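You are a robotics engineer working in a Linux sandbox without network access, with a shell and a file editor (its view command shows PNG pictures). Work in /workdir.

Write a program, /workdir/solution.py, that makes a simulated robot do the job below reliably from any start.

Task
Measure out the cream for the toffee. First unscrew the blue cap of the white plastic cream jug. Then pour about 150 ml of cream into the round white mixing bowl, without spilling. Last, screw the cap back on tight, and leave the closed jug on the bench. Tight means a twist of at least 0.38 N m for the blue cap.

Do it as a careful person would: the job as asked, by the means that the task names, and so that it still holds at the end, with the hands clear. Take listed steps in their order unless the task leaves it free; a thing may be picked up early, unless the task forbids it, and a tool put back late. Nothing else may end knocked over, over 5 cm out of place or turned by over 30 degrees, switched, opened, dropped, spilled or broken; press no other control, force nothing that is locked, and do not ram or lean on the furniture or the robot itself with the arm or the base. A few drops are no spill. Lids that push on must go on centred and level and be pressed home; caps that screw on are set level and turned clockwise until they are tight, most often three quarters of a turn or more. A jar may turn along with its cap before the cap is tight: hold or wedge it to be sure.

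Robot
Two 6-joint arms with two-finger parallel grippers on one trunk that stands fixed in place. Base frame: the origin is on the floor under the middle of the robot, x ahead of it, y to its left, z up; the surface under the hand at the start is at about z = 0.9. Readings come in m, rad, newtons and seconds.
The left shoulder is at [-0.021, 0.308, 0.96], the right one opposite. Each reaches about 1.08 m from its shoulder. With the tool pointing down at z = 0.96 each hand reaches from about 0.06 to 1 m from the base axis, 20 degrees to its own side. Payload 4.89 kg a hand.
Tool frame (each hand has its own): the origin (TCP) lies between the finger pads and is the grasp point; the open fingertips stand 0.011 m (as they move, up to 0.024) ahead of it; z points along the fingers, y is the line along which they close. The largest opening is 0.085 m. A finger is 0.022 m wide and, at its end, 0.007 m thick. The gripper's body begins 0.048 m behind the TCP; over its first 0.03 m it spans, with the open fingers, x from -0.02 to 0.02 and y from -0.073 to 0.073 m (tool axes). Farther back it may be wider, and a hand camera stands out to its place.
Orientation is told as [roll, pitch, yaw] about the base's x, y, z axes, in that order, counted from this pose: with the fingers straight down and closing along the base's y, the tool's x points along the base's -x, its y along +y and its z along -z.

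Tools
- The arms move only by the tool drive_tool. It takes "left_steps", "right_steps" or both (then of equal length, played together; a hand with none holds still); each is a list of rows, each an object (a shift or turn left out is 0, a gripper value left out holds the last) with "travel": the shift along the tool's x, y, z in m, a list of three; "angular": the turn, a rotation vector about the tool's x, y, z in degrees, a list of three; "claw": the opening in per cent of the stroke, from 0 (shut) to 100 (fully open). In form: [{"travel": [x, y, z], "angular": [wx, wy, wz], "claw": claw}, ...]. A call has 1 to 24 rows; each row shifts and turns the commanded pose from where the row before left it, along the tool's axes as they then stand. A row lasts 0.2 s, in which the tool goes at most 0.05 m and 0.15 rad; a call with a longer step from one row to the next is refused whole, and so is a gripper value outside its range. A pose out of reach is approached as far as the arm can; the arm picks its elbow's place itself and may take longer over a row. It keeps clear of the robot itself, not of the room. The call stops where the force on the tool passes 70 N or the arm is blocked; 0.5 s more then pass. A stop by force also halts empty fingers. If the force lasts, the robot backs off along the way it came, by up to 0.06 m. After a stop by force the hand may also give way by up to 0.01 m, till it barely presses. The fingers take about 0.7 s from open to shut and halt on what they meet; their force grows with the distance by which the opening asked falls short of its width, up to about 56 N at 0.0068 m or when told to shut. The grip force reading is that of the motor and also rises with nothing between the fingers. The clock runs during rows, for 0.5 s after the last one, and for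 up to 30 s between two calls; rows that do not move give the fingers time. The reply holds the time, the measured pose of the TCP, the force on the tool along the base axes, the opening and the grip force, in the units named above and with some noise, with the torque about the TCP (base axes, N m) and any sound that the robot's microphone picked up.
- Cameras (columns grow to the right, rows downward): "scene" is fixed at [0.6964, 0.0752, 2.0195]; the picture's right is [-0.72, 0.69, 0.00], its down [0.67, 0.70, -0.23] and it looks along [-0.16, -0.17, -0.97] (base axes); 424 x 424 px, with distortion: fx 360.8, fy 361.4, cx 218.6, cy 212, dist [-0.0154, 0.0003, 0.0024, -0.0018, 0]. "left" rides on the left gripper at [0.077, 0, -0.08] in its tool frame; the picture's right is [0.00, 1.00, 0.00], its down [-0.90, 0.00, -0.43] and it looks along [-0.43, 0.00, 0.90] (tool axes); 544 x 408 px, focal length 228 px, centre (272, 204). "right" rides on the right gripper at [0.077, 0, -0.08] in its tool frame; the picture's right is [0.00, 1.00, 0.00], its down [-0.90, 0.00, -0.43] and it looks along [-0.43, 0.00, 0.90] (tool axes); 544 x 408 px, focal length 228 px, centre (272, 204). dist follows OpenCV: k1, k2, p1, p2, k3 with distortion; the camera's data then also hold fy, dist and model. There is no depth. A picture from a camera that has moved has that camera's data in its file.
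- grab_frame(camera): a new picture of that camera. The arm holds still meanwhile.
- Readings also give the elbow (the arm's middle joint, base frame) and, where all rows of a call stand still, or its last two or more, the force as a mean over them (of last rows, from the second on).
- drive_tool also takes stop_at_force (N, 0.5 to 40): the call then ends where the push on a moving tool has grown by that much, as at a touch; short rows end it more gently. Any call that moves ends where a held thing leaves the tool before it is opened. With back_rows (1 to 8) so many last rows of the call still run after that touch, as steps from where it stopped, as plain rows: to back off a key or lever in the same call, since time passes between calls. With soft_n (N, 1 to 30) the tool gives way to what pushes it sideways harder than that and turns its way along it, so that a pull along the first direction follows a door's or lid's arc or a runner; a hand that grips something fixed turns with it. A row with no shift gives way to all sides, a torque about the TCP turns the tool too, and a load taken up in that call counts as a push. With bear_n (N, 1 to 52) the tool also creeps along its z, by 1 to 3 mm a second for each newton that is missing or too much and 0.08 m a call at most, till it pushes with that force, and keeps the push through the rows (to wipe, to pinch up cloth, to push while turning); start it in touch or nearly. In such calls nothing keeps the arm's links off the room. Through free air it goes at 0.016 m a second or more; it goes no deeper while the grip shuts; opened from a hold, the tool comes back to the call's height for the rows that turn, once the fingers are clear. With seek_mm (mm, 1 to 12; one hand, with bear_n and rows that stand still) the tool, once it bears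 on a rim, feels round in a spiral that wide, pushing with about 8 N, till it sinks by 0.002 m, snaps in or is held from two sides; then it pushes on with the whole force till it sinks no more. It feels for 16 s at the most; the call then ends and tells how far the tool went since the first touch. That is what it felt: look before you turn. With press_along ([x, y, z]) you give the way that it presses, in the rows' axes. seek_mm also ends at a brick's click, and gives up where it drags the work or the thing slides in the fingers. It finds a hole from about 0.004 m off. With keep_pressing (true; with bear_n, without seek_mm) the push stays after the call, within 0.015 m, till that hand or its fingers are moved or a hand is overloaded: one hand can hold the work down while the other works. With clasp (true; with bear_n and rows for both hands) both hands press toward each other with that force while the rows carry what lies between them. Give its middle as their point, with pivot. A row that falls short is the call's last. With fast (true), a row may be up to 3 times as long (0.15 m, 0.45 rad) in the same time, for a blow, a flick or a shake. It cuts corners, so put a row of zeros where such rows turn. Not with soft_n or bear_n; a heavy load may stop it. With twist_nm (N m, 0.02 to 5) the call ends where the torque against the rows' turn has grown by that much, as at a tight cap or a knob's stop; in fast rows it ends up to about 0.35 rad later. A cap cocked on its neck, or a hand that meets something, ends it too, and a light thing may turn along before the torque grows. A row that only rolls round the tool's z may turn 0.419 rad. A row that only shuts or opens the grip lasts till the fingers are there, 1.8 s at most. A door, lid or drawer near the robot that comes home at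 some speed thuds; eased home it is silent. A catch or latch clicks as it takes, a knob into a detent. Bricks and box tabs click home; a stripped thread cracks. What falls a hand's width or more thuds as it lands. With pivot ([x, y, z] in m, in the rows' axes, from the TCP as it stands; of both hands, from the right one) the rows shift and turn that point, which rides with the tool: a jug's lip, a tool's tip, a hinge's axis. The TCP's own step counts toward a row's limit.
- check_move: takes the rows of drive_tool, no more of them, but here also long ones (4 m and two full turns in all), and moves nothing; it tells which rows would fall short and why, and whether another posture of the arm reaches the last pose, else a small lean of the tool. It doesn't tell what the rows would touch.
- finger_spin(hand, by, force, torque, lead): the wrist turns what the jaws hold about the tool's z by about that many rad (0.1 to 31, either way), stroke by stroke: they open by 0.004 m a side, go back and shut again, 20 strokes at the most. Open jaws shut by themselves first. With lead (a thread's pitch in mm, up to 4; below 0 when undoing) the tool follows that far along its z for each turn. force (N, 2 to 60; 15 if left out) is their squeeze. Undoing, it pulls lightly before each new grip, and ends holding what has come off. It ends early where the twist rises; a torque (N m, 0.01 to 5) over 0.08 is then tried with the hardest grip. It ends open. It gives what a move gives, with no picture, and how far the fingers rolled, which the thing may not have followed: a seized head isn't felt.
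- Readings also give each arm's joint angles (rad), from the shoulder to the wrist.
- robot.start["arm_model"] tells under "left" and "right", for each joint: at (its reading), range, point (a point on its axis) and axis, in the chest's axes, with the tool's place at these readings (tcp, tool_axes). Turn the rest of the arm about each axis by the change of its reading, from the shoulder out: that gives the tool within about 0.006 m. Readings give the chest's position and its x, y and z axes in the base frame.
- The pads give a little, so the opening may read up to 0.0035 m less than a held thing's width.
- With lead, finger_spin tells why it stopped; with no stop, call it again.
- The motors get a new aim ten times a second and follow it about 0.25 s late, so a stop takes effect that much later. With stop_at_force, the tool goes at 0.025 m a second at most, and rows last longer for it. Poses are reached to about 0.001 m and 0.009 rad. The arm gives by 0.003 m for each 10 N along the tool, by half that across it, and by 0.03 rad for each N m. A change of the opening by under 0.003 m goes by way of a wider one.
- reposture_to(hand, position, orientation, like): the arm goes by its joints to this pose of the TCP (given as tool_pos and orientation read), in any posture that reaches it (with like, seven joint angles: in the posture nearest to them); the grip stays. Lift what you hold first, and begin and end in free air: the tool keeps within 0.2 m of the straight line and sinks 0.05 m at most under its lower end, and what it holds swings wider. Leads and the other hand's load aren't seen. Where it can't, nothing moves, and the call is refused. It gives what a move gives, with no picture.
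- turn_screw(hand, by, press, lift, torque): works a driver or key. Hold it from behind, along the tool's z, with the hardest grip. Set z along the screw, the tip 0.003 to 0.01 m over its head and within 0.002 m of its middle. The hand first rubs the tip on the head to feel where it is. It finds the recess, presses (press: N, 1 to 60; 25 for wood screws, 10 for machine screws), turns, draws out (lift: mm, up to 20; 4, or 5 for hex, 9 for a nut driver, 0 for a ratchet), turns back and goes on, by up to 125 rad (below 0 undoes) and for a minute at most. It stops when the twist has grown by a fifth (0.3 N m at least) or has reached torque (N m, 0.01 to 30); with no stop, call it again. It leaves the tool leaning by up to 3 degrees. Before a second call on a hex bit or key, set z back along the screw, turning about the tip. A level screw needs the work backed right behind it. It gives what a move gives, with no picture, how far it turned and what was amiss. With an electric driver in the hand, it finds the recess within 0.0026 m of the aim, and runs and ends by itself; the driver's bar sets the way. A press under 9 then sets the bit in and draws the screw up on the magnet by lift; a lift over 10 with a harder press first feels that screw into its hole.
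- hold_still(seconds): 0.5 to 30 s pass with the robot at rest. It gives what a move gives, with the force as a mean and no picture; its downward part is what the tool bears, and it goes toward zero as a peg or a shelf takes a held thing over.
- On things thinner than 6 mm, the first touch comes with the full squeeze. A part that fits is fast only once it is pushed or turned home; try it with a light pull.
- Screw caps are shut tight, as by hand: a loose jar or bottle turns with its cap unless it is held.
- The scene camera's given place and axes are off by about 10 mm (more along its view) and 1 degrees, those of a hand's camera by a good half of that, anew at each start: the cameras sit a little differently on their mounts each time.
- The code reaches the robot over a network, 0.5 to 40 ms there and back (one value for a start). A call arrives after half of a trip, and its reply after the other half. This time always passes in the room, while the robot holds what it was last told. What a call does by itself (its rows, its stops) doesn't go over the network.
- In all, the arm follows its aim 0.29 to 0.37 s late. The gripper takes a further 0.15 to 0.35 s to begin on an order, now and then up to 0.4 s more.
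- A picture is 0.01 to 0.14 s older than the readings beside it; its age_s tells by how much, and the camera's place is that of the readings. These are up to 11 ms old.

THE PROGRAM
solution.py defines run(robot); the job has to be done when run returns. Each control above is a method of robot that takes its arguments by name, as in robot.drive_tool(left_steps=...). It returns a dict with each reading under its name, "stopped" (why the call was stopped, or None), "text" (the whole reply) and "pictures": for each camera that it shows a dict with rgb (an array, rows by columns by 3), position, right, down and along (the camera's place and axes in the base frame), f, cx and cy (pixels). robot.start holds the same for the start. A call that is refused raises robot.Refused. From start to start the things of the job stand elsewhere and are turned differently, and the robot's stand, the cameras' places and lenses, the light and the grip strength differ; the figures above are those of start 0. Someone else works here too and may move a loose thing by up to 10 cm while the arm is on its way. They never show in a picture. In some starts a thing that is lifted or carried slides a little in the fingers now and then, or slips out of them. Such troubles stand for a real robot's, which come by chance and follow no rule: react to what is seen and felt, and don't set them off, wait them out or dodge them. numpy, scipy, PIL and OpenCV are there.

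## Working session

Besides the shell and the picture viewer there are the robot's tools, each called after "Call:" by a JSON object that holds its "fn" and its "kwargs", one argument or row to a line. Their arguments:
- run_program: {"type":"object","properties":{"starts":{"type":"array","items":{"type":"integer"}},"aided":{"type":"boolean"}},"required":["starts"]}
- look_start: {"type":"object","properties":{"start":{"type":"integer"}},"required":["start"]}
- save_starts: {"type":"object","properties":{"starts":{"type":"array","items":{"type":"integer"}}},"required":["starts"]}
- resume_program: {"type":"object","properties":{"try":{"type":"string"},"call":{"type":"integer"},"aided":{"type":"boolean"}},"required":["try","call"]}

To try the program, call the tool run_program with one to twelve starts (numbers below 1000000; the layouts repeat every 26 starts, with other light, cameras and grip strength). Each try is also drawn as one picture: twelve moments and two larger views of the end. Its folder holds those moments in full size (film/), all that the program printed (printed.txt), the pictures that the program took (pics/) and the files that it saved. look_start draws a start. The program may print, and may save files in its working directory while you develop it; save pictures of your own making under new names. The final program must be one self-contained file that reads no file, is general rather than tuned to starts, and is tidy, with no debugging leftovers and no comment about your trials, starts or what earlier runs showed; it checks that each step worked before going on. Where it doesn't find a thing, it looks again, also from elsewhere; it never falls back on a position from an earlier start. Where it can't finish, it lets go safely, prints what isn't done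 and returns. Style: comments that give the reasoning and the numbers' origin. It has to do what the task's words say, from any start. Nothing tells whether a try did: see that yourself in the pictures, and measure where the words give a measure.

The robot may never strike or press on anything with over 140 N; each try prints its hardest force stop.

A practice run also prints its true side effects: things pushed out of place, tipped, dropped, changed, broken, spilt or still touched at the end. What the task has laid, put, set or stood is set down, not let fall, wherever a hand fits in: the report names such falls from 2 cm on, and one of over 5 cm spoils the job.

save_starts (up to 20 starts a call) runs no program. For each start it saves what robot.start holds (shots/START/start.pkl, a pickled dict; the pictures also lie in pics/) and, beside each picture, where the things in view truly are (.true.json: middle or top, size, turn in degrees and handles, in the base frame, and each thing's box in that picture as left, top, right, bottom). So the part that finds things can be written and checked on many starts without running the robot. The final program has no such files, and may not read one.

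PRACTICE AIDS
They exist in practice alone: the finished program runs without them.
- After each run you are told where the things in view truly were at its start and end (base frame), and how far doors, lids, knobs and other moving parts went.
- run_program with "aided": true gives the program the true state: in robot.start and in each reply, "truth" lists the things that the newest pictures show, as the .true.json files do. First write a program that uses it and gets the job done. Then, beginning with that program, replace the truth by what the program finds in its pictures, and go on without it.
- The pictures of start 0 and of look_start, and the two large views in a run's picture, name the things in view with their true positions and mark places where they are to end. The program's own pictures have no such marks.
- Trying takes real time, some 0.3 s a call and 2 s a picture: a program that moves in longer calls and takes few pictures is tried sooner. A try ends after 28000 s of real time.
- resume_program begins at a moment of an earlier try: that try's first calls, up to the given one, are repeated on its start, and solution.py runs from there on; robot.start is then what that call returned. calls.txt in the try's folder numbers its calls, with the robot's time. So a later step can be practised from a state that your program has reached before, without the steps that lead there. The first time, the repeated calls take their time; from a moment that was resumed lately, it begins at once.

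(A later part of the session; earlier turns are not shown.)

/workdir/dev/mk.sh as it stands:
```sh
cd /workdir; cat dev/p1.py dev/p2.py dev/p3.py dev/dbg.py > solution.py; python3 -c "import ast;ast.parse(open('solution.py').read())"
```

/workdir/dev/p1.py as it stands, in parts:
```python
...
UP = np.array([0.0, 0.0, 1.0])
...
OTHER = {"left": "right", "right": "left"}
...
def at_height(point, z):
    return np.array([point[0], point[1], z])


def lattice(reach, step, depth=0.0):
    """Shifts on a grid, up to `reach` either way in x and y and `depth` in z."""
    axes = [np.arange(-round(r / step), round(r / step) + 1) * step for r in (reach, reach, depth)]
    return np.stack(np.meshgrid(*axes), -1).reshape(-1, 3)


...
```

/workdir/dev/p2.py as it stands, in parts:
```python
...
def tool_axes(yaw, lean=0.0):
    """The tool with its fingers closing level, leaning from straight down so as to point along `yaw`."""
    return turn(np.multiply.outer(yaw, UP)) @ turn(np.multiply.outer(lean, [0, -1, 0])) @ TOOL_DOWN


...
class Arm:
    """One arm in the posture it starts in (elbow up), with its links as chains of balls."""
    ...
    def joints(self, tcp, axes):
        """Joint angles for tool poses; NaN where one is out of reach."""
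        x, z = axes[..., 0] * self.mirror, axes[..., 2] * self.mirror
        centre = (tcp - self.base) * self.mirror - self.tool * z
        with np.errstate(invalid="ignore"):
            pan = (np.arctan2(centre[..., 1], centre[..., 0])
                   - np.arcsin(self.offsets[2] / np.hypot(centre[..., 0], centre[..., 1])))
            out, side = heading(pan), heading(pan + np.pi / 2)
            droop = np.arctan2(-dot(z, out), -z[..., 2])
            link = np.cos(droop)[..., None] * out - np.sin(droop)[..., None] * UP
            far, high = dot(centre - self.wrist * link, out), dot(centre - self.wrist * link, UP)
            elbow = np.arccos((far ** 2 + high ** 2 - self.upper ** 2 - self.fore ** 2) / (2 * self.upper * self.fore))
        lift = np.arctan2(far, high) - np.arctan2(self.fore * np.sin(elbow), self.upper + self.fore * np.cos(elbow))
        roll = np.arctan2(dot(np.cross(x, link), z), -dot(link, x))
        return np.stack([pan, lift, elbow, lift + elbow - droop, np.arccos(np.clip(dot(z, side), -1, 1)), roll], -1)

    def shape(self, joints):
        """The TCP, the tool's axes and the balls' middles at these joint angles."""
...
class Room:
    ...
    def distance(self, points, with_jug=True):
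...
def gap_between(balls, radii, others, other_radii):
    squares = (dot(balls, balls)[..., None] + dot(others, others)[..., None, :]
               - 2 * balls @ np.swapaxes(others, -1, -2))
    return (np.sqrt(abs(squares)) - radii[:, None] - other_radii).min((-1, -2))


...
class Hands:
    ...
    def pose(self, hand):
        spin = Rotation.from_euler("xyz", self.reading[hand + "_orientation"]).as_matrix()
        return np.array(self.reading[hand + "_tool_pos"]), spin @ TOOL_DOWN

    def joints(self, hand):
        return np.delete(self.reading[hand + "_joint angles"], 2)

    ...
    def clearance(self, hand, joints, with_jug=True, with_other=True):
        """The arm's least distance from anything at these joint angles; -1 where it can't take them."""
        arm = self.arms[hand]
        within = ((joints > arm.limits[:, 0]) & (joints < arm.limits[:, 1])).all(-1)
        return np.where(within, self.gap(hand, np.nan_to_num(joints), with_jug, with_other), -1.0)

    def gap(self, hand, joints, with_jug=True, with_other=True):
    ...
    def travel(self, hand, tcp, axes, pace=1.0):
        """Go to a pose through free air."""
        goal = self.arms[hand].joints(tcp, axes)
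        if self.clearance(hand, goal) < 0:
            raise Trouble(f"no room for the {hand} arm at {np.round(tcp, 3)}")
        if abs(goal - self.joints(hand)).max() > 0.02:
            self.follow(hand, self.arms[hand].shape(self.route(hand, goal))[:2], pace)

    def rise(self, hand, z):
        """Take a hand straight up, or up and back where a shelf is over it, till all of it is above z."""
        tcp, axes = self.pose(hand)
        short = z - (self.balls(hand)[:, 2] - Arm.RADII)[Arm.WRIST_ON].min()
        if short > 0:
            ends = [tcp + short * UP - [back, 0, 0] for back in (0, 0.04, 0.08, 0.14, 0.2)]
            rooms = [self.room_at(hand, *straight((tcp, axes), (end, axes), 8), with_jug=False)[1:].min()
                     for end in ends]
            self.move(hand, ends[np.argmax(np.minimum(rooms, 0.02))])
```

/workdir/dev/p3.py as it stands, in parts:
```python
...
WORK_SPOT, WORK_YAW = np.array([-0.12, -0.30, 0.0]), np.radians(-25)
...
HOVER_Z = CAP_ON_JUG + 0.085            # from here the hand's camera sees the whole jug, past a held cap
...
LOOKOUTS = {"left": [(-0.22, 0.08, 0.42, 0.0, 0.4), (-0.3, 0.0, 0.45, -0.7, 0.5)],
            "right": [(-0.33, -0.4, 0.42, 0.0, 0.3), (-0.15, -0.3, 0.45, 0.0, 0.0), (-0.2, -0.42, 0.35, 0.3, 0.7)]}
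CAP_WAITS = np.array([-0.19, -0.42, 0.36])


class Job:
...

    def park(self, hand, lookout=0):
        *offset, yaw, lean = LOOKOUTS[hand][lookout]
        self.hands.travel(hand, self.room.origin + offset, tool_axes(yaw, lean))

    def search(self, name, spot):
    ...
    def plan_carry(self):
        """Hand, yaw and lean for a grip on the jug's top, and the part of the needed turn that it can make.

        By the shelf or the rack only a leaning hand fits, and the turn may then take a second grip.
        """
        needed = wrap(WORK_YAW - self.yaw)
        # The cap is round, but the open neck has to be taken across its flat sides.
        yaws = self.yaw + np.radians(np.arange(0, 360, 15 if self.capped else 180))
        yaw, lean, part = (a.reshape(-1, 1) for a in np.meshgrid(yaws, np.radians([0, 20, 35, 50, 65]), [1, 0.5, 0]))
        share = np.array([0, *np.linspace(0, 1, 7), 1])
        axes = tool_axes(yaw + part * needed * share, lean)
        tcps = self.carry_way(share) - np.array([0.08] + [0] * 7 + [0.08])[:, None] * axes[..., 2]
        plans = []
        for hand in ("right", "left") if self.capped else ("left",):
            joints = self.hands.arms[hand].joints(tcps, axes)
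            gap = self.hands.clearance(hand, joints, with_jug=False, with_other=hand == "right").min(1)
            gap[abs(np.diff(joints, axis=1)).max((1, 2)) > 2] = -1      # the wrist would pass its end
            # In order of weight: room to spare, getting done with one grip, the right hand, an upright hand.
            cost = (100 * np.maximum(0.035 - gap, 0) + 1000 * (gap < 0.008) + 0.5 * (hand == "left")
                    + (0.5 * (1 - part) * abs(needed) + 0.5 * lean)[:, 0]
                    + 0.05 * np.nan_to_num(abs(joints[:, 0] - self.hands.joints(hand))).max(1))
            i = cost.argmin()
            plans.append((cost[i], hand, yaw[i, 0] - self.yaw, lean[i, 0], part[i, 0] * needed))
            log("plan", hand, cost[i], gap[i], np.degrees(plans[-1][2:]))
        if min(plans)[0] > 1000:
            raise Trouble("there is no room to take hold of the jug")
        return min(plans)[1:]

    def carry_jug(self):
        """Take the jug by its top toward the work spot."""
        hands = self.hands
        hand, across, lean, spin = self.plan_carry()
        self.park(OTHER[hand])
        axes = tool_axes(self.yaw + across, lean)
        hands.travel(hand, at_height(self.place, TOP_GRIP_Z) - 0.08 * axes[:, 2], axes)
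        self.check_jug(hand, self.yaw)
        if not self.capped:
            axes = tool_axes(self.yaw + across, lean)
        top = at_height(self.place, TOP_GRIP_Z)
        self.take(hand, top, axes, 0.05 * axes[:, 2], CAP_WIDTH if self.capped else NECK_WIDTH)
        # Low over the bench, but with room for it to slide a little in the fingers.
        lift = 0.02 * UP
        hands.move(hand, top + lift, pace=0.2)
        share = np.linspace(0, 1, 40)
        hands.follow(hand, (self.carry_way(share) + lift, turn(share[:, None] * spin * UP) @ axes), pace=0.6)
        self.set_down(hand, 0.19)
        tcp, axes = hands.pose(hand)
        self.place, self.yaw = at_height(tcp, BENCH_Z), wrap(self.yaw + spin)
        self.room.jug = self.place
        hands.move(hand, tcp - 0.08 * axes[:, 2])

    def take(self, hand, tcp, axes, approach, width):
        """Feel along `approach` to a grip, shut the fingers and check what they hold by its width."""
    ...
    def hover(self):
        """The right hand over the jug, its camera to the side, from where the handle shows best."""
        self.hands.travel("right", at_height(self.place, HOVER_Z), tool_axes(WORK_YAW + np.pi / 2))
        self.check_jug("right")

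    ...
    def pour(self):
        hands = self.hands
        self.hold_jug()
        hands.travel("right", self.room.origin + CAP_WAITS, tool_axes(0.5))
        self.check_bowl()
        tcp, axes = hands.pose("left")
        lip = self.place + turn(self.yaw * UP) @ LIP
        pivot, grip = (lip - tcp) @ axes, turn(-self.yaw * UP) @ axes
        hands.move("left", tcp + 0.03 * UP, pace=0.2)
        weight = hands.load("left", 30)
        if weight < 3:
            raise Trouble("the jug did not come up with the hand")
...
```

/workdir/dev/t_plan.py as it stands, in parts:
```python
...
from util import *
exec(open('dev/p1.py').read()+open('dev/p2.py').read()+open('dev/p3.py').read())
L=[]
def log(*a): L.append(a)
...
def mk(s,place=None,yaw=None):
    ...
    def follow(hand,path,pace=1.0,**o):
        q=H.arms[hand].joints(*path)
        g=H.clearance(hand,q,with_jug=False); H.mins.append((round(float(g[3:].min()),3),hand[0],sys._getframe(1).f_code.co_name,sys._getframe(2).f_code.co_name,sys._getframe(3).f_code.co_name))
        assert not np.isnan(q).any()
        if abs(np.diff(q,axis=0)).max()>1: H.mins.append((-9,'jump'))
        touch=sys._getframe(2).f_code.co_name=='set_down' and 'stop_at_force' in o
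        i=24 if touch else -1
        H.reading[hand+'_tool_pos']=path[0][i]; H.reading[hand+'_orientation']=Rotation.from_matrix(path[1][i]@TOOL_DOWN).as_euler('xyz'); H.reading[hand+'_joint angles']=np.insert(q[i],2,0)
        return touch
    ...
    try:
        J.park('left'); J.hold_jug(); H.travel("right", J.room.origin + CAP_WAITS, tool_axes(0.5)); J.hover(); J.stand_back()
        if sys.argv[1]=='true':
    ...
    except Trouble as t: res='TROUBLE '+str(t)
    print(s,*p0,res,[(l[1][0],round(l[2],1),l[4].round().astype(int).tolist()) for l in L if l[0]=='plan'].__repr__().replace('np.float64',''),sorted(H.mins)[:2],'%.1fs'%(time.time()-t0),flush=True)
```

```bash
cd /workdir; sed -i 's/,sys._getframe(3).f_code.co_name))/,sys._getframe(2).f_lineno))/' dev/t_plan.py; python3 dev/t_plan.py true 2>&1 | cut -c1-300
```

```text
0 [ 0.1  -0.44] 154 ok [('r', (1.4), [195, 50, -89]), ('l', (1.8), [180, 50, -89]), ('r', (0.1), [240, 0, -90]), ('l', (0.7), [255, 20, -90])] [(0.026, 'r', 'travel', '<module>', 35), (0.028, 'r', 'carry_jug', 'hold_jug', 806)] 3.6s
1 [-0.21 -0.31] -156 ok [('r', (0.0), [150, 0, 131]), ('l', (0.8), [30, 20, 131])] [(0.031, 'l', 'move', 'take', 763), (0.031, 'r', 'travel', 'hover', 787)] 1.6s
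2 [ 0.08 -0.39] 178 ok [('r', (1.2), [135, 50, 78]), ('l', (1.7), [120, 50, 78]), ('r', (0.0), [105, 0, 78]), ('l', (0.7), [30, 20, 78])] [(0.031, 'l', 'move', 'take', 763), (0.031, 'r', 'travel', 'hover', 787)] 2.0s
3 [ 0.1  -0.27] -163 ok [('r', (1.1), [135, 50, 69]), ('l', (2.2), [150, 50, 0]), ('r', (0.0), [120, 0, 69]), ('l', (0.7), [30, 20, 69])] [(0.027, 'r', 'move', 'carry_jug', 750), (0.03, 'r', 'carry_jug', 'hold_jug', 806)] 2.1s
4 [-0.02 -0.4 ] 67 ok [('r', (0.2), [255, 20, -92]), ('l', (0.7), [240, 20, -92])] [(0.014, 'r', 'travel', '<module>', 35), (0.022, 'r', 'travel', 'park', 622)] 2.0s
5 [-0.24 -0.26] 95 ok [('r', (0.0), [255, 0, -120]), ('l', (0.7), [255, 20, -120])] [(0.015, 'r', 'travel', '<module>', 35), (0.021, 'r', 'travel', 'park', 622)] 2.2s
6 [ 0.07 -0.24] 159 ok [('r', (1.3), [150, 35, 88]), ('l', (2.4), [150, 35, 0]), ('r', (0.0), [135, 0, 88]), ('l', (0.6), [30, 0, 88])] [(0.027, 'r', 'travel', '<module>', 35), (0.03, 'r', 'move', 'carry_jug', 750)] 4.7s
7 [-0.15 -0.31] 156 ok [('r', (0.0), [195, 0, 179]), ('l', (0.6), [150, 0, 179])] [(0.014, 'r', 'travel', '<module>', 35), (0.022, 'r', 'travel', 'park', 622)] 2.0s
8 [-0.11 -0.2 ] 21 ok [('r', (0.0), [0, 0, -46]), ('l', (0.7), [300, 20, -46])] [(0.026, 'r', 'travel', '<module>', 35), (0.031, 'l', 'move', 'take', 763)] 2.0s
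9 [-0.05 -0.44] 44 ok [('r', (0.2), [285, 20, -69]), ('l', (0.7), [255, 20, -69])] [(0.026, 'r', 'travel', '<module>', 35), (0.031, 'l', 'move', 'take', 763)] 2.8s
10 [ 0.03 -0.39] 109 ok [('r', (0.2), [240, 20, -134]), ('l', (1.4), [195, 35, -67])] [(0.026, 'r', 'travel', '<module>', 35), (0.031, 'l', 'move', 'take', 763)] 2.6s
11 [-0.21 -0.46] 41 TROUBLE no room for the left arm at [ 0.484 -0.185  1.229] [('r', (0.6), [270, 35, -33]), ('l', (0.6), [195, 0, -66])] [(0.008, 'r', 'travel', 'park', 622), (0.105, 'l', 'travel', 'park', 622)] 1.0s
12 [-0.13 -0.38] -81 ok [('r', (0.0), [75, 0, 56]), ('l', (0.7), [30, 20, 56])] [(0.015, 'r', 'travel', '<module>', 35), (0.021, 'r', 'travel', 'park', 622)] 2.8s
13 [-0.03 -0.43] 39 ok [('r', (0.2), [285, 20, -64]), ('l', (0.9), [270, 35, -64])] [(0.026, 'r', 'travel', '<module>', 35), (0.031, 'l', 'move', 'take', 763)] 2.5s
14 [ 0.02 -0.22] -49 ok [('r', (0.2), [15, 20, 24]), ('l', (0.7), [15, 20, 24])] [(0.031, 'l', 'move', 'take', 763), (0.031, 'r', 'travel', 'hover', 787)] 1.9s
15 [ 0.08 -0.29] -66 ok [('r', (0.5), [30, 50, 41]), ('l', (1.0), [60, 50, 41])] [(0.015, 'r', 'travel', '<module>', 35), (0.021, 'r', 'travel', 'park', 622)] 2.4s
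16 [-0.13 -0.29] -123 ok [('r', (0.0), [105, 0, 98]), ('l', (0.5), [45, 0, 98])] [(0.014, 'r', 'travel', '<module>', 35), (0.022, 'r', 'travel', 'park', 622)] 2.3s
17 [-0.19 -0.38] -17 ok [('r', (0.0), [15, 0, -8]), ('l', (0.7), [315, 20, -8])] [(0.026, 'r', 'travel', '<module>', 35), (0.031, 'l', 'move', 'take', 763)] 3.2s
18 [-0.21 -0.38] 10 ok [('r', (0.0), [0, 0, -35]), ('l', (0.7), [285, 20, -35])] [(0.031, 'l', 'move', 'take', 763), (0.031, 'r', 'travel', 'hover', 787)] 2.2s
19 [-0.21 -0.42] 1 ok [('r', (0.2), [315, 20, -26]), ('l', (0.7), [300, 20, -26])] [(0.026, 'r', 'travel', '<module>', 35), (0.031, 'l', 'move', 'take', 763)] 2.1s
20 [ 0.02 -0.28] 14 ok [('r', (0.2), [330, 20, -39]), ('l', (0.7), [300, 20, -39])] [(0.026, 'r', 'travel', '<module>', 35), (0.031, 'l', 'move', 'take', 763)] 2.0s
21 [-0.06 -0.48] -20 ok [('r', (0.2), [315, 20, -5]), ('l', (0.9), [330, 35, -5])] [(0.026, 'r', 'travel', '<module>', 35), (0.031, 'l', 'move', 'take', 763)] 2.8s
22 [-0.12 -0.27] 11 ok [('r', (0.0), [0, 0, -36]), ('l', (0.7), [300, 20, -36])] [(0.026, 'r', 'travel', '<module>', 35), (0.031, 'l', 'move', 'take', 763)] 2.3s
23 [-0.07 -0.42] 163 ok [('r', (0.3), [75, 20, 172]), ('l', (1.5), [150, 20, 86])] [(0.014, 'r', 'travel', '<module>', 35), (0.022, 'r', 'travel', 'park', 622)] 2.4s
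24 [-0.04 -0.41] 105 ok [('r', (0.0), [225, 0, -130]), ('l', (1.4), [210, 35, -65])] [(0.031, 'l', 'move', 'take', 763), (0.031, 'r', 'travel', 'hover', 787)] 1.8s
25 [-0.19 -0.25] -106 ok [('r', (0.0), [120, 0, 81]), ('l', (0.7), [45, 20, 81])] [(0.027, 'r', 'travel', 'park', 622), (0.031, 'l', 'move', 'take', 763)] 1.8s
```

```bash
cd /workdir; cat > dev/t1.py <<'E'
import sys; sys.argv=['x','true']
exec(open('dev/t_plan.py').read().split("if __name__")[0])
for s in (4,0,11,1,25):
    J,H=mk(s); print(s,J.room.origin)
    for tcp,ax in ((J.room.origin+CAP_WAITS,tool_axes(0.5)),(J.room.origin+LOOKOUTS['right'][0][:3],tool_axes(*LOOKOUTS['right'][0][3:])),H.pose('right'),(at_height(J.room.origin+WORK_SPOT,HOVER_Z),tool_axes(WORK_YAW+np.pi/2))):
        q=H.arms['right'].joints(tcp,ax); b=H.arms['right'].shape(q)[2]; d=J.room.distance(b,False)-Arm.RADII
        print('  ',tcp,q.round(2),d.argmin(),b[d.argmin()],d.min().round(3),H.gap('right',q,False,False).round(3))
E
python3 dev/t1.py
```

```text
4 [0.6445 0.172  0.9   ]
   [ 0.4545 -0.248   1.26  ] [ 0.09 -0.15  1.41  1.25  1.57 -0.41] 19 [ 0.3684 -0.3989  1.502 ] 0.014 0.014
   [ 0.3145 -0.228   1.32  ] [ 0.28 -0.51  1.57  1.35  1.65  0.27] 19 [ 0.1902 -0.391   1.5227] 0.063 0.063
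   [ 0.322  -0.2166  1.3512] [ 0.24 -0.28  1.24  0.96  1.57  0.24] 19 [ 0.2594 -0.3786  1.5932] 0.036 0.036
   [ 0.5245 -0.128   1.229 ] [ 0.31  0.12  1.22  1.34  1.57 -0.82] 13 [ 0.2418 -0.3536  1.4154] 0.067 0.067
0 [0.6445 0.122  0.9   ]
   [ 0.4545 -0.298   1.26  ] [-0.03 -0.19  1.44  1.25  1.57 -0.53] 19 [ 0.3502 -0.4369  1.502 ] 0.026 0.026
   [ 0.3145 -0.278   1.32  ] [ 0.04 -0.59  1.6   1.31  1.58  0.04] 19 [ 0.1536 -0.424   1.5217] 0.102 0.102
   [ 0.3703 -0.2967  1.3167] [-0.03 -0.32  1.37  1.05  1.57 -0.03] 19 [ 0.2655 -0.4351  1.5587] 0.028 0.028
   [ 0.5245 -0.178   1.229 ] [ 0.22  0.06  1.29  1.35  1.57 -0.91] 13 [ 0.2218 -0.3764  1.4169] 0.1 0.1
11 [0.6945 0.272  0.9   ]
   [ 0.5045 -0.148   1.26  ] [ 0.29  0.07  1.19  1.26  1.57 -0.21] 15 [ 0.3104 -0.3382  1.4577] -0.018 -0.018
   [ 0.3645 -0.128   1.32  ] [ 0.53 -0.26  1.42  1.43  1.72  0.51] 19 [ 0.2813 -0.2994  1.5255] 0.028 0.028
   [ 0.3417 -0.1838  1.3169] [ 0.32 -0.24  1.32  1.07  1.57  0.32] 19 [ 0.2921 -0.3503  1.559 ] -0.012 -0.012
   [ 0.5745 -0.028   1.229 ] [ 0.44  0.38  0.89  1.27  1.57 -0.69] 12 [ 0.2848 -0.3057  1.3834] 0.024 0.024
1 [0.6445 0.072  0.9   ]
   [ 0.4545 -0.348   1.26  ] [-0.16 -0.22  1.46  1.24  1.57 -0.66] 19 [ 0.3332 -0.4722  1.502 ] 0.041 0.041
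   [ 0.3145 -0.328   1.32  ] [-0.25 -0.66  1.61  1.25  1.5  -0.24] 0 [ 0.0938 -0.2862  0.9599] 0.105 0.105
   [ 0.3328 -0.3379  1.3738] [-0.2  -0.35  1.21  0.86  1.57 -0.2 ] 19 [ 0.2064 -0.4574  1.6156] 0.076 0.076
   [ 0.5245 -0.228   1.229 ] [ 0.12  0.    1.34  1.35  1.57 -1.01] 0 [ 0.0432 -0.283   0.9599] 0.105 0.105
25 [0.5945 0.072  0.9   ]
   [ 0.4045 -0.348   1.26  ] [-0.19 -0.34  1.54  1.2   1.57 -0.69] 19 [ 0.2801 -0.4692  1.502 ] 0.044 0.044
   [ 0.2645 -0.328   1.32  ] [-0.37 -0.78  1.62  1.12  1.46 -0.36] 0 [ 0.1106 -0.2914  0.96  ] 0.105 0.105
   [ 0.3689 -0.298   1.3168] [-0.04 -0.33  1.37  1.05  1.57 -0.04] 19 [ 0.2634 -0.436   1.5588] 0.077 0.077
   [ 0.4745 -0.228   1.229 ] [ 0.14 -0.11  1.45  1.34  1.57 -1.  ] 0 [ 0.0415 -0.2832  0.96  ] 0.105 0.105
```

```bash
cd /workdir; python3 - <<'E'
s=open('dev/p2.py').read()
s=s.replace('''    def rise(self, hand, z):''','''    def wait_near(self, hand, tcp, axes, others_way=None):
        """Go to the roomy place nearest to `tcp`, clear also of the joint angles that the other arm is to take."""
        tcps = tcp + lattice(0.15, 0.03, 0.06) + 0.06 * UP
        joints = self.arms[hand].joints(tcps, axes)
        gap = self.clearance(hand, joints)
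        if others_way is not None:
            balls = self.arms[hand].shape(np.nan_to_num(joints))[2]
            for others in self.arms[OTHER[hand]].shape(others_way)[2]:
                gap = np.minimum(gap, gap_between(balls, Arm.RADII, others, Arm.RADII))
        cost = np.linalg.norm(tcps - tcp, axis=1) + 20 * np.maximum(self.MARGIN + 0.01 - gap, 0)
        self.travel(hand, tcps[cost.argmin()], axes)

    def rise(self, hand, z):''')
s=s.replace('''        x, z = axes[..., 0] * self.mirror, axes[..., 2] * self.mirror
        centre = (tcp''','''        x, z = axes[..., 0] * self.mirror, axes[..., 2] * self.mirror
        centre = (tcp''')
open('dev/p2.py','w').write(s)
s=open('dev/p3.py').read()
s=s.replace('''    def park(self, hand, lookout=0):
        *offset, yaw, lean = LOOKOUTS[hand][lookout]
        self.hands.travel(hand, self.room.origin + offset, tool_axes(yaw, lean))
''','''    def park(self, hand, lookout=0, others_way=None):
        *offset, yaw, lean = LOOKOUTS[hand][lookout]
        self.hands.wait_near(hand, self.room.origin + offset, tool_axes(yaw, lean), others_way)
''')
s=s.replace('''part[i, 0] * needed))
            log("plan", hand, cost[i], gap[i], np.degrees(plans[-1][2:]))''','''part[i, 0] * needed, joints[i]))
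            log("plan", hand, cost[i], gap[i], np.degrees(plans[-1][2:5]))''')
s=s.replace('''        hand, across, lean, spin = self.plan_carry()
        self.park(OTHER[hand])''','''        hand, across, lean, spin, joints = self.plan_carry()
        self.park(OTHER[hand], others_way=joints)''')
s=s.replace('hands.travel("right", self.room.origin + CAP_WAITS, tool_axes(0.5))','hands.wait_near("right", self.room.origin + CAP_WAITS, OVER_JUG)')
s=s.replace('tool_axes(WORK_YAW + np.pi / 2)','OVER_JUG')
s=s.replace('''CAP_WAITS = np.array([-0.19, -0.42, 0.36])
''','''CAP_WAITS = np.array([-0.17, -0.42, 0.36])
OVER_JUG = tool_axes(WORK_YAW + np.pi / 2)      # the camera to the side, from where the handle shows best
''')
open('dev/p3.py','w').write(s)
s=open('dev/t_plan.py').read()
s=s.replace('H.travel("right", J.room.origin + CAP_WAITS, tool_axes(0.5))','H.wait_near("right", J.room.origin + CAP_WAITS, OVER_JUG); L.append(("w",H.pose("right")[0]-J.room.origin))')
s=s.replace("sorted(H.mins)[:2],","sorted(H.mins)[:2],[l[1].round(2) for l in L if l[0]=='w'],")
open('dev/t_plan.py','w').write(s)
E
python3 dev/t_plan.py true 2>&1 | sed 's/\[(.r., (.*\])\] \[(/[(/' | cut -c1-300
```

```text
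0 [ 0.1  -0.44] 154 ok [(0.028, 'r', 'carry_jug', 'hold_jug', 819), (0.028, 'r', 'move', 'carry_jug', 763)] [array([-0.17, -0.39,  0.36])] 3.8s
1 [-0.21 -0.31] -156 ok [(0.031, 'l', 'move', 'take', 776), (0.031, 'r', 'travel', 'hover', 800)] [array([-0.17, -0.39,  0.36])] 2.3s
2 [ 0.08 -0.39] 178 ok [(0.031, 'l', 'move', 'take', 776), (0.031, 'r', 'travel', 'hover', 800)] [array([-0.17, -0.39,  0.36])] 3.0s
3 [ 0.1  -0.27] -163 ok [(0.027, 'r', 'move', 'carry_jug', 763), (0.03, 'r', 'carry_jug', 'hold_jug', 819)] [array([-0.17, -0.39,  0.36])] 3.6s
4 [-0.02 -0.4 ] 67 ok [(0.031, 'l', 'move', 'take', 776), (0.031, 'r', 'travel', 'hover', 800)] [array([-0.17, -0.36,  0.36])] 2.9s
5 [-0.24 -0.26] 95 ok [(0.031, 'l', 'move', 'take', 776), (0.031, 'r', 'travel', 'hover', 800)] [array([-0.17, -0.36,  0.36])] 3.4s
6 [ 0.07 -0.24] 159 ok [(0.03, 'r', 'move', 'carry_jug', 763), (0.031, 'l', 'move', 'take', 776)] [array([-0.17, -0.36,  0.36])] 4.4s
7 [-0.15 -0.31] 156 ok [(0.031, 'l', 'move', 'take', 776), (0.031, 'r', 'travel', 'hover', 800)] [array([-0.17, -0.36,  0.36])] 3.1s
8 [-0.11 -0.2 ] 21 ok [(0.031, 'l', 'move', 'take', 776), (0.031, 'r', 'travel', 'hover', 800)] [array([-0.17, -0.39,  0.36])] 3.1s
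9 [-0.05 -0.44] 44 ok [(0.031, 'l', 'move', 'take', 776), (0.031, 'r', 'travel', 'hover', 800)] [array([-0.17, -0.36,  0.36])] 4.0s
10 [ 0.03 -0.39] 109 ok [(0.031, 'l', 'move', 'take', 776), (0.031, 'r', 'travel', 'hover', 800)] [array([-0.17, -0.39,  0.36])] 3.5s
11 [-0.21 -0.46] 41 ok [(0.001, 'r', 'travel', 'wait_near', 561), (0.024, 'r', 'travel', 'hover', 800)] [array([-0.26, -0.3 ,  0.36])] 4.9s
12 [-0.13 -0.38] -81 ok [(0.023, 'r', 'travel', 'carry_jug', 755), (0.031, 'l', 'move', 'take', 776)] [array([-0.17, -0.36,  0.36])] 3.9s
13 [-0.03 -0.43] 39 ok [(0.031, 'l', 'move', 'take', 776), (0.031, 'r', 'travel', 'hover', 800)] [array([-0.17, -0.39,  0.36])] 3.2s
14 [ 0.02 -0.22] -49 ok [(0.031, 'l', 'move', 'take', 776), (0.031, 'r', 'travel', 'hover', 800)] [array([-0.17, -0.39,  0.36])] 2.6s
15 [ 0.08 -0.29] -66 ok [(0.031, 'l', 'move', 'take', 776), (0.031, 'r', 'travel', 'hover', 800)] [array([-0.17, -0.36,  0.36])] 3.1s
16 [-0.13 -0.29] -123 ok [(0.031, 'l', 'move', 'take', 776), (0.031, 'r', 'travel', 'hover', 800)] [array([-0.17, -0.36,  0.36])] 2.7s
17 [-0.19 -0.38] -17 ok [(0.031, 'l', 'move', 'take', 776), (0.031, 'r', 'travel', 'hover', 800)] [array([-0.17, -0.39,  0.36])] 3.6s
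18 [-0.21 -0.38] 10 ok [(0.031, 'l', 'move', 'take', 776), (0.031, 'r', 'travel', 'hover', 800)] [array([-0.17, -0.39,  0.36])] 3.1s
19 [-0.21 -0.42] 1 ok [(0.031, 'l', 'move', 'take', 776), (0.031, 'r', 'travel', 'hover', 800)] [array([-0.17, -0.39,  0.36])] 2.9s
20 [ 0.02 -0.28] 14 ok [(0.031, 'l', 'move', 'take', 776), (0.031, 'r', 'travel', 'hover', 800)] [array([-0.17, -0.39,  0.36])] 3.1s
21 [-0.06 -0.48] -20 ok [(0.031, 'l', 'move', 'take', 776), (0.031, 'r', 'travel', 'hover', 800)] [array([-0.17, -0.39,  0.36])] 3.6s
22 [-0.12 -0.27] 11 ok [(0.031, 'l', 'move', 'take', 776), (0.031, 'r', 'travel', 'hover', 800)] [array([-0.17, -0.39,  0.36])] 3.1s
23 [-0.07 -0.42] 163 ok [(0.031, 'l', 'move', 'take', 776), (0.031, 'r', 'travel', 'hover', 800)] [array([-0.17, -0.36,  0.36])] 3.4s
24 [-0.04 -0.41] 105 ok [(0.031, 'l', 'move', 'take', 776), (0.031, 'r', 'travel', 'hover', 800)] [array([-0.17, -0.39,  0.36])] 2.2s
25 [-0.19 -0.25] -106 ok [(0.031, 'l', 'move', 'take', 776), (0.031, 'r', 'travel', 'hover', 800)] [array([-0.17, -0.39,  0.36])] 2.3s
```

```bash
cd /workdir; sh dev/mk.sh; wc -l solution.py
```

```text
1055 solution.py
```

Call:
{"fn": "run_program", "kwargs": {
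  "starts": [7,0],
  "aided": true
}}

```text
start 7: the program ran to its end; ended at 355 s after 130 calls; force stops 0; side effects: none; picture: runs/014_start7/film.png
truly, at the start (base frame, m): cream jug middle [0.489, -0.136, 1.024], turned 156.0 degrees; white mixing bowl middle [0.642, 0.172, 1.042], turned 180.0 degrees; blue cap middle [0.499, -0.14, 1.144], turned 156.0 degrees; pin magnet middle [0.762, 0.102, 1.316], turned 0.0 degrees; bench scale tare key middle [0.5, 0.101, 0.939], slid to -0.0 (shut 0.0, open 0.002); bench scale power key middle [0.5, 0.241, 0.939], slid to -0.0 (shut 0.0, open 0.002)
truly, at the end (base frame, m): cream jug middle [0.53, -0.135, 1.024], turned -18.0 degrees; white mixing bowl middle [0.642, 0.172, 1.042], turned 180.0 degrees; blue cap middle [0.52, -0.132, 1.144], turned -106.0 degrees; pin magnet middle [0.762, 0.102, 1.316], turned 0.0 degrees; hob power key middle [0.487, 0.387, 0.964], slid to -0.0 (shut 0.0, open 0.002); bench scale power key middle [0.5, 0.241, 0.939], slid to -0.0 (shut 0.0, open 0.002); butter piece middle [0.619, 0.451, 1.059], turned -168.0 degrees; hob plus key middle [0.487, 0.435, 0.964], slid to -0.0 (shut 0.0, open 0.002); bench scale tare key middle [0.5, 0.101, 0.939], slid to -0.0 (shut 0.0, open 0.002); round cake tin middle [0.434, -0.612, 1.183], turned -140.0 degrees; butter piece middle [0.68, 0.445, 1.063], turned -162.0 degrees; hob minus key middle [0.487, 0.473, 0.964], slid to -0.0 (shut 0.0, open 0.002); butter piece middle [0.61, 0.538, 1.066], turned 180.0 degrees; bench scale middle [0.603, 0.172, 0.939], turned -90.0 degrees; butter piece middle [0.672, 0.503, 1.058], turned -166.0 degrees
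truly, parts that move: bench scale tare key slides from 0 (shut) to 2 (open) mm: -0 at the start, -0 to -0 on the way, -0 at the end; bench scale power key slides from 0 (shut) to 2 (open) mm: -0 at the start, -0 to -0 on the way, -0 at the end; hob power key slides from 0 (shut) to 2 (open) mm: -0 at the start, -0 to -0 on the way, -0 at the end; hob plus key slides from 0 (shut) to 2 (open) mm: -0 at the start, -0 to -0 on the way, -0 at the end; hob minus key slides from 0 (shut) to 2 (open) mm: -0 at the start, -0 to -0 on the way, -0 at the end
]   STOP drive_tool stopped in row 14 (left hand): the force on the tool changed by as much as was asked; the commanded pose now l 
[284]     true cream jug [0.533, -0.136, 1.024] -18.000 0
[284]     true blue cap [0.522, -0.136, 1.222] 163.000 0
[284] check_jug [ 0.5225 -0.1353  0.9   ] [ 0.5235 -0.1343  0.9   ] -19.000 0.694 was [ 0.5225 -0.1353  0.9   ] -17.000
[286]     true cream jug [0.533, -0.136, 1.024] -18.000 0
[286]     true blue cap [0.522, -0.136, 1.222] 163.000 0
[286] check_jug [ 0.5235 -0.1343  0.9   ] [ 0.524  -0.1343  0.9   ] -17.000 0.691 was [ 0.5235 -0.1343  0.9   ] -19.000
[294]     true cream jug [0.533, -0.136, 1.024] -18.000 0
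[294]     true blue cap [0.522, -0.136, 1.223] 163.000 0
[294] check_jug [ 0.524  -0.1343  0.9   ] [ 0.5235 -0.1353  0.9   ] -17.000 0.602 was [ 0.524  -0.1343  0.9   ] -17.000
[294]     true cream jug [0.533, -0.136, 1.024] -18.000 0
[294]     true blue cap [0.522, -0.136, 1.223] 163.000 0
[294] cap_in_hand [ 0.0018 -0.0011  0.0083] [ 0.7629 -1.8738  0.0015] 0.025 level [ 0.0022 -0.001   0.0076] 0.027
[301]   STOP drive_tool stopped in row 10 (right hand): the force on the tool changed by as much as was asked; the commanded pose now  
[301] touch [-0.0005  0.001  -0.0018]
[304]     true cream jug [0.532, -0.136, 1.024] -18.000 0
[304]     true blue cap [0.522, -0.132, 1.147] 163.000 0
[304] check_jug [ 0.5234 -0.1328  1.144 ] [ 0.5229 -0.1333  0.9   ] -19.000 0.668 was [ 0.5235 -0.1353  0.9   ] -17.000
[304]     true cream jug [0.532, -0.136, 1.024] -18.000 0
[304]     true blue cap [0.522, -0.132, 1.147] 163.000 0
[304] cap free (array([ 0.5231, -0.1338,  1.1458]), array([0., 0., 0.]), np.float64(0.013013924545292172)) (array([ 0.523 , -0.1339,  1.1465]), array([-0.0808,  0.0014,  0.    ]), np.float64(0.011274380054897714))
[338]   STOP finger_spin the twist at the wrist rose to the torque asked for 4.346
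[338] rolled 4.346
[343]     true cream jug [0.53, -0.135, 1.024] -18.000 0
[343]     true blue cap [0.52, -0.132, 1.144] -106.000 0
[343] check_jug [ 0.5205 -0.1341  1.144 ] [ 0.521  -0.1336  0.9   ] -17.000 0.605 was [ 0.5234 -0.1328  0.9   ] -19.000
[343]     true cream jug [0.53, -0.135, 1.024] -18.000 0
[343]     true blue cap [0.52, -0.132, 1.144] -106.000 0
[343] cap free (array([ 0.5208, -0.1336,  1.1426]), array([0., 0., 0.]), np.float64(0.01465752554073032)) (array([ 0.5208, -0.1337,  1.1433]), array([-0.0467,  0.0747,  0.    ]), np.float64(0.01411362300844571))
[355] END real 1027.648 cpu 8.349

start 0: the program ran to its end; ended at 77 s after 50 calls; force stops 0; side effects: none; picture: runs/014_start0/film.png
truly, at the start (base frame, m): cream jug middle [0.738, -0.318, 1.024], turned 154.0 degrees; white mixing bowl middle [0.642, 0.122, 1.042], turned 180.0 degrees; pin magnet middle [0.762, 0.052, 1.316], turned 0.0 degrees; round cake tin middle [0.435, -0.662, 1.183], turned -140.0 degrees; bench scale tare key middle [0.5, 0.051, 0.939], slid to -0.0 (shut 0.0, open 0.002); blue cap middle [0.748, -0.323, 1.144], turned 154.0 degrees; bench scale power key middle [0.5, 0.191, 0.939], slid to -0.0 (shut 0.0, open 0.002)
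truly, at the end (base frame, m): cream jug middle [0.738, -0.318, 1.024], turned 154.0 degrees; white mixing bowl middle [0.642, 0.122, 1.042], turned 180.0 degrees; pin magnet middle [0.762, 0.052, 1.316], turned 0.0 degrees; hob power key middle [0.487, 0.337, 0.964], slid to -0.0 (shut 0.0, open 0.002); bench scale power key middle [0.5, 0.191, 0.939], slid to -0.0 (shut 0.0, open 0.002); butter piece middle [0.619, 0.401, 1.059], turned -168.0 degrees; hob plus key middle [0.487, 0.385, 0.964], slid to -0.0 (shut 0.0, open 0.002); bench scale tare key middle [0.5, 0.051, 0.939], slid to -0.0 (shut 0.0, open 0.002); butter piece middle [0.68, 0.395, 1.063], turned -162.0 degrees; round cake tin middle [0.435, -0.662, 1.183], turned -140.0 degrees; hob minus key middle [0.487, 0.423, 0.964], slid to -0.0 (shut 0.0, open 0.002); butter piece middle [0.61, 0.488, 1.066], turned -180.0 degrees; bench scale middle [0.603, 0.122, 0.939], turned -90.0 degrees; butter piece middle [0.672, 0.453, 1.058], turned -166.0 degrees
truly, parts that move: bench scale tare key slides from 0 (shut) to 2 (open) mm: -0 at the start, -0 to -0 on the way, -0 at the end; bench scale power key slides from 0 (shut) to 2 (open) mm: -0 at the start, -0 to -0 on the way, -0 at the end; hob power key slides from 0 (shut) to 2 (open) mm: -0 at the start, -0 to -0 on the way, -0 at the end; hob plus key slides from 0 (shut) to 2 (open) mm: -0 at the start, -0 to -0 on the way, -0 at the end; hob minus key slides from 0 (shut) to 2 (open) mm: -0 at the start, -0 to -0 on the way, -0 at the end
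[0.738, -0.318, 1.024] 154.000 0
[4]     true blue cap [0.748, -0.323, 1.144] 154.000 0
[4]     true cream jug [0.738, -0.318, 1.024] 154.000 0
[4]     true blue cap [0.748, -0.323, 1.144] 154.000 0
[4]     true cream jug [0.738, -0.318, 1.024] 154.000 0
[4]     true blue cap [0.748, -0.323, 1.144] 154.000 0
[4] spot_jug [ 0.7464 -0.3241  0.9   ] 2.705 0.735 [np.float64(0.73)]
[4] plan right 2.098 0.028 [135.  65.  90.]
[4] plan left 2.879 0.032 [180.  50.   0.]
[9]     true cream jug [0.738, -0.318, 1.024] 154.000 0
[9]     true blue cap [0.748, -0.323, 1.144] 154.000 0
unscrew: the jug is not where it was
[16]     true cream jug [0.738, -0.318, 1.024] 154.000 0
[16] spot_jug [ 0.7465 -0.3241  0.9   ] 2.705 0.735 [np.float64(0.74)]
[16] plan right 2.096 0.028 [135.  65.  90.]
[16] plan left 2.880 0.032 [180.  50.   0.]
[21]     true cream jug [0.738, -0.318, 1.024] 154.000 0
[21]     true blue cap [0.748, -0.323, 1.144] 154.000 0
unscrew: the jug is not where it was
[28]     true cream jug [0.738, -0.318, 1.024] 154.000 0
[28] spot_jug [ 0.7465 -0.3241  0.9   ] 2.705 0.735 [np.float64(0.74)]
[28] plan right 2.098 0.028 [135.  65.  90.]
[28] plan left 2.881 0.032 [180.  50.   0.]
[32]     true cream jug [0.738, -0.318, 1.024] 154.000 0
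[32]     true blue cap [0.748, -0.323, 1.144] 154.000 0
unscrew: the jug is not where it was
[40]     true cream jug [0.738, -0.318, 1.024] 154.000 0
[40] spot_jug [ 0.7465 -0.3241  0.9   ] 2.705 0.734 [np.float64(0.73)]
[40] plan right 2.097 0.028 [135.  65.  90.]
[40] plan left 2.880 0.032 [180.  50.   0.]
[44]     true cream jug [0.738, -0.318, 1.024] 154.000 0
[44]     true blue cap [0.748, -0.323, 1.144] 154.000 0
unscrew: the jug is not where it was
[51]     true cream jug [0.738, -0.318, 1.024] 154.000 0
[51] spot_jug [ 0.7465 -0.3241  0.9   ] 2.705 0.736 [np.float64(0.74)]
[51] plan right 2.097 0.028 [135.  65.  90.]
[51] plan left 2.880 0.032 [180.  50.   0.]
[56]     true cream jug [0.738, -0.318, 1.024] 154.000 0
[56]     true blue cap [0.748, -0.323, 1.144] 154.000 0
unscrew: the jug is not where it was
[63]     true cream jug [0.738, -0.318, 1.024] 154.000 0
[63] spot_jug [ 0.7465 -0.3241  0.9   ] 2.705 0.734 [np.float64(0.73)]
[63] plan right 2.095 0.028 [135.  65.  90.]
[63] plan left 2.880 0.032 [180.  50.   0.]
[68]     true cream jug [0.738, -0.318, 1.024] 154.000 0
[68]     true blue cap [0.748, -0.323, 1.144] 154.000 0
unscrew: the jug is not where it was
not done: unscrew
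[77] END real 104.193 cpu 9.831
```

```bash
cd /workdir; grep -v "true " runs/014_start7/printed.txt | cut -c1-200; ls runs/014_start7 runs/014_start0/pics | head -40; head -20 runs/014_start7/calls.txt
```

```text
[4] spot_jug [ 0.4878 -0.1482  0.9   ] 2.618 0.611 [np.float64(0.61)]
[4] plan right 0.030 0.068 [ 240.    0. -175.]
[4] plan left 0.552 0.101 [ 180.    0. -175.]
[8] check_jug [ 0.4984 -0.1416  1.144 ] [ 0.5004 -0.1426  0.9   ] 155.000 0.692 was [ 0.4878 -0.1482  0.9   ] 150.000
[32] set_down 10.372 [ 0.2423 -0.533   0.    ]
[36]   STOP drive_tool stopped in row 10 (right hand): the force on the tool changed by as much as was asked; the commanded pose now  
[47] check_jug [ 0.5228 -0.1343  1.144 ] [ 0.5228 -0.1343  0.9   ] -18.000 0.772 was [ 0.5218 -0.1331  0.9   ] -20.000
[52] check_jug [ 0.523  -0.1342  1.144 ] [ 0.523  -0.1347  0.9   ] -17.000 0.734 was [ 0.5228 -0.1343  0.9   ] -18.000
[62] check_jug [ 0.5225 -0.1353  1.144 ] [ 0.5225 -0.1353  0.9   ] -17.000 0.609 was [ 0.523  -0.1342  0.9   ] -17.000
[87]   STOP finger_spin it has come off its thread and is still held -4.887
[90] cap_in_hand [ 0.0037 -0.0003  0.0066] [-0.4122  0.5639  0.0054] 0.013 level [ 0.0036 -0.0003  0.0067] 0.012
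[94] check_bowl scene [0.64  0.167 1.107] 0.870
[126] weight 10.300 brim 79.241
[126] way gap 0.000
[152] tilted weight 10.310
[152] check_bowl scene [0.643 0.167 1.107] 0.879
[156] trickle 155.500 0.000 -8.155 -0.530 -4.707 [0.99, -0.2, 0.02]
[160] trickle 158.900 1.000 0.000 -0.216 -3.048 [0.97, -0.21, 0.01]
[163] trickle 162.300 2.000 0.000 -0.033 -1.637 [1.03, -0.18, 0.02]
[167] trickle 165.700 3.000 -16.310 -0.719 -10.402 [0.96, -0.18, 0.0]
[170] trickle 169.100 4.000 1.019 -0.147 -5.261 [1.0, -0.18, -0.03]
[174] trickle 172.500 5.000 -17.329 -0.497 -11.516 [0.99, -0.22, -0.03]
[177] trickle 175.800 6.000 -8.155 -0.639 -12.809 [0.95, -0.2, 0.02]
[180] trickle 179.200 7.000 9.174 0.437 -1.144 [0.94, -0.16, -0.01]
[184] trickle 182.600 8.000 34.659 2.444 23.607 [0.95, -0.17, 0.0]
[187] trickle 185.900 8.400 56.065 3.810 48.321 [0.89, -0.2, 0.0]
[190] trickle 189.300 8.800 59.123 5.102 70.297 [0.86, -0.2, -0.02]
[193] trickle 191.800 8.800 88.685 5.749 89.943 [0.84, -0.19, -0.01]
[195] trickle 194.400 8.800 74.414 4.640 91.735 [0.86, -0.2, 0.0]
[199] trickle 197.700 9.200 101.937 4.084 103.517 [0.82, -0.16, 0.01]
[202] trickle 201.100 9.600 126.402 4.522 123.928 [0.83, -0.17, 0.02]
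[205] trickle 203.600 9.600 144.750 5.570 145.355 [0.82, -0.17, -0.03]
[227] POURED 141.692
[232] trickle 230.600 0.000 147.808 0.399 145.263 [0.82, -0.15, -0.02]
[235] trickle 233.900 0.400 140.673 0.112 143.414 [0.84, -0.14, 0.02]
[238] trickle 237.300 0.800 152.905 0.609 149.483 [0.83, -0.18, -0.01]
[261] POURED 150.866
[273] set_down 8.877 [-3.4425 -0.1721  0.    ]
[278]   STOP drive_tool stopped in row 14 (left hand): the force on the tool changed by as much as was asked; the commanded pose now l 
[284] check_jug [ 0.5225 -0.1353  0.9   ] [ 0.5235 -0.1343  0.9   ] -19.000 0.694 was [ 0.5225 -0.1353  0.9   ] -17.000
[286] check_jug [ 0.5235 -0.1343  0.9   ] [ 0.524  -0.1343  0.9   ] -17.000 0.691 was [ 0.5235 -0.1343  0.9   ] -19.000
[294] check_jug [ 0.524  -0.1343  0.9   ] [ 0.5235 -0.1353  0.9   ] -17.000 0.602 was [ 0.524  -0.1343  0.9   ] -17.000
[294] cap_in_hand [ 0.0018 -0.0011  0.0083] [ 0.7629 -1.8738  0.0015] 0.025 level [ 0.0022 -0.001   0.0076] 0.027
[301]   STOP drive_tool stopped in row 10 (right hand): the force on the tool changed by as much as was asked; the commanded pose now  
[301] touch [-0.0005  0.001  -0.0018]
[304] check_jug [ 0.5234 -0.1328  1.144 ] [ 0.5229 -0.1333  0.9   ] -19.000 0.668 was [ 0.5235 -0.1353  0.9   ] -17.000
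[304] cap free (array([ 0.5231, -0.1338,  1.1458]), array([0., 0., 0.]), np.float64(0.013013924545292172)) (array([ 0.523 , -0.1339,  1.1465]), array([-0.0808,  0.0014,  0.    ]), np.float64(0.0112743
[338]   STOP finger_spin the twist at the wrist rose to the torque asked for 4.346
[338] rolled 4.346
[343] check_jug [ 0.5205 -0.1341  1.144 ] [ 0.521  -0.1336  0.9   ] -17.000 0.605 was [ 0.5234 -0.1328  0.9   ] -19.000
[343] cap free (array([ 0.5208, -0.1336,  1.1426]), array([0., 0., 0.]), np.float64(0.01465752554073032)) (array([ 0.5208, -0.1337,  1.1433]), array([-0.0467,  0.0747,  0.    ]), np.float64(0.01411362
[355] END real 1027.648 cpu 8.349
runs/014_start0/pics:
000_left.json
000_left.png
000_right.json
000_right.png
000_scene.json
000_scene.png
001_left.json
001_left.png
002_right.json
002_right.png
003_scene.json
003_scene.png
005_left.json
005_left.png
006_scene.json
006_scene.png
007_scene.json
007_scene.png
010_right.json
010_right.png
016_scene.json
016_scene.png
018_right.json
018_right.png
025_scene.json
025_scene.png
027_right.json
027_right.png
034_scene.json
034_scene.png
036_right.json
036_right.png
043_scene.json
043_scene.png
045_right.json
045_right.png
052_scene.json
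052_scene.png
054_right.json
1 0.0 s grab_frame
2 0.6 s grab_frame
3 1.1 s grab_frame
4 3.6 s drive_tool
5 3.6 s grab_frame
6 3.7 s grab_frame
7 3.8 s grab_frame
8 5.8 s drive_tool
9 7.6 s drive_tool
10 7.6 s grab_frame
11 9.0 s drive_tool
12 11.6 s drive_tool
13 13.9 s drive_tool
14 15.3 s drive_tool
15 20.6 s drive_tool
16 25.8 s drive_tool
17 26.9 s hold_still
18 27.9 s hold_still
19 28.9 s hold_still
20 29.9 s hold_still
```

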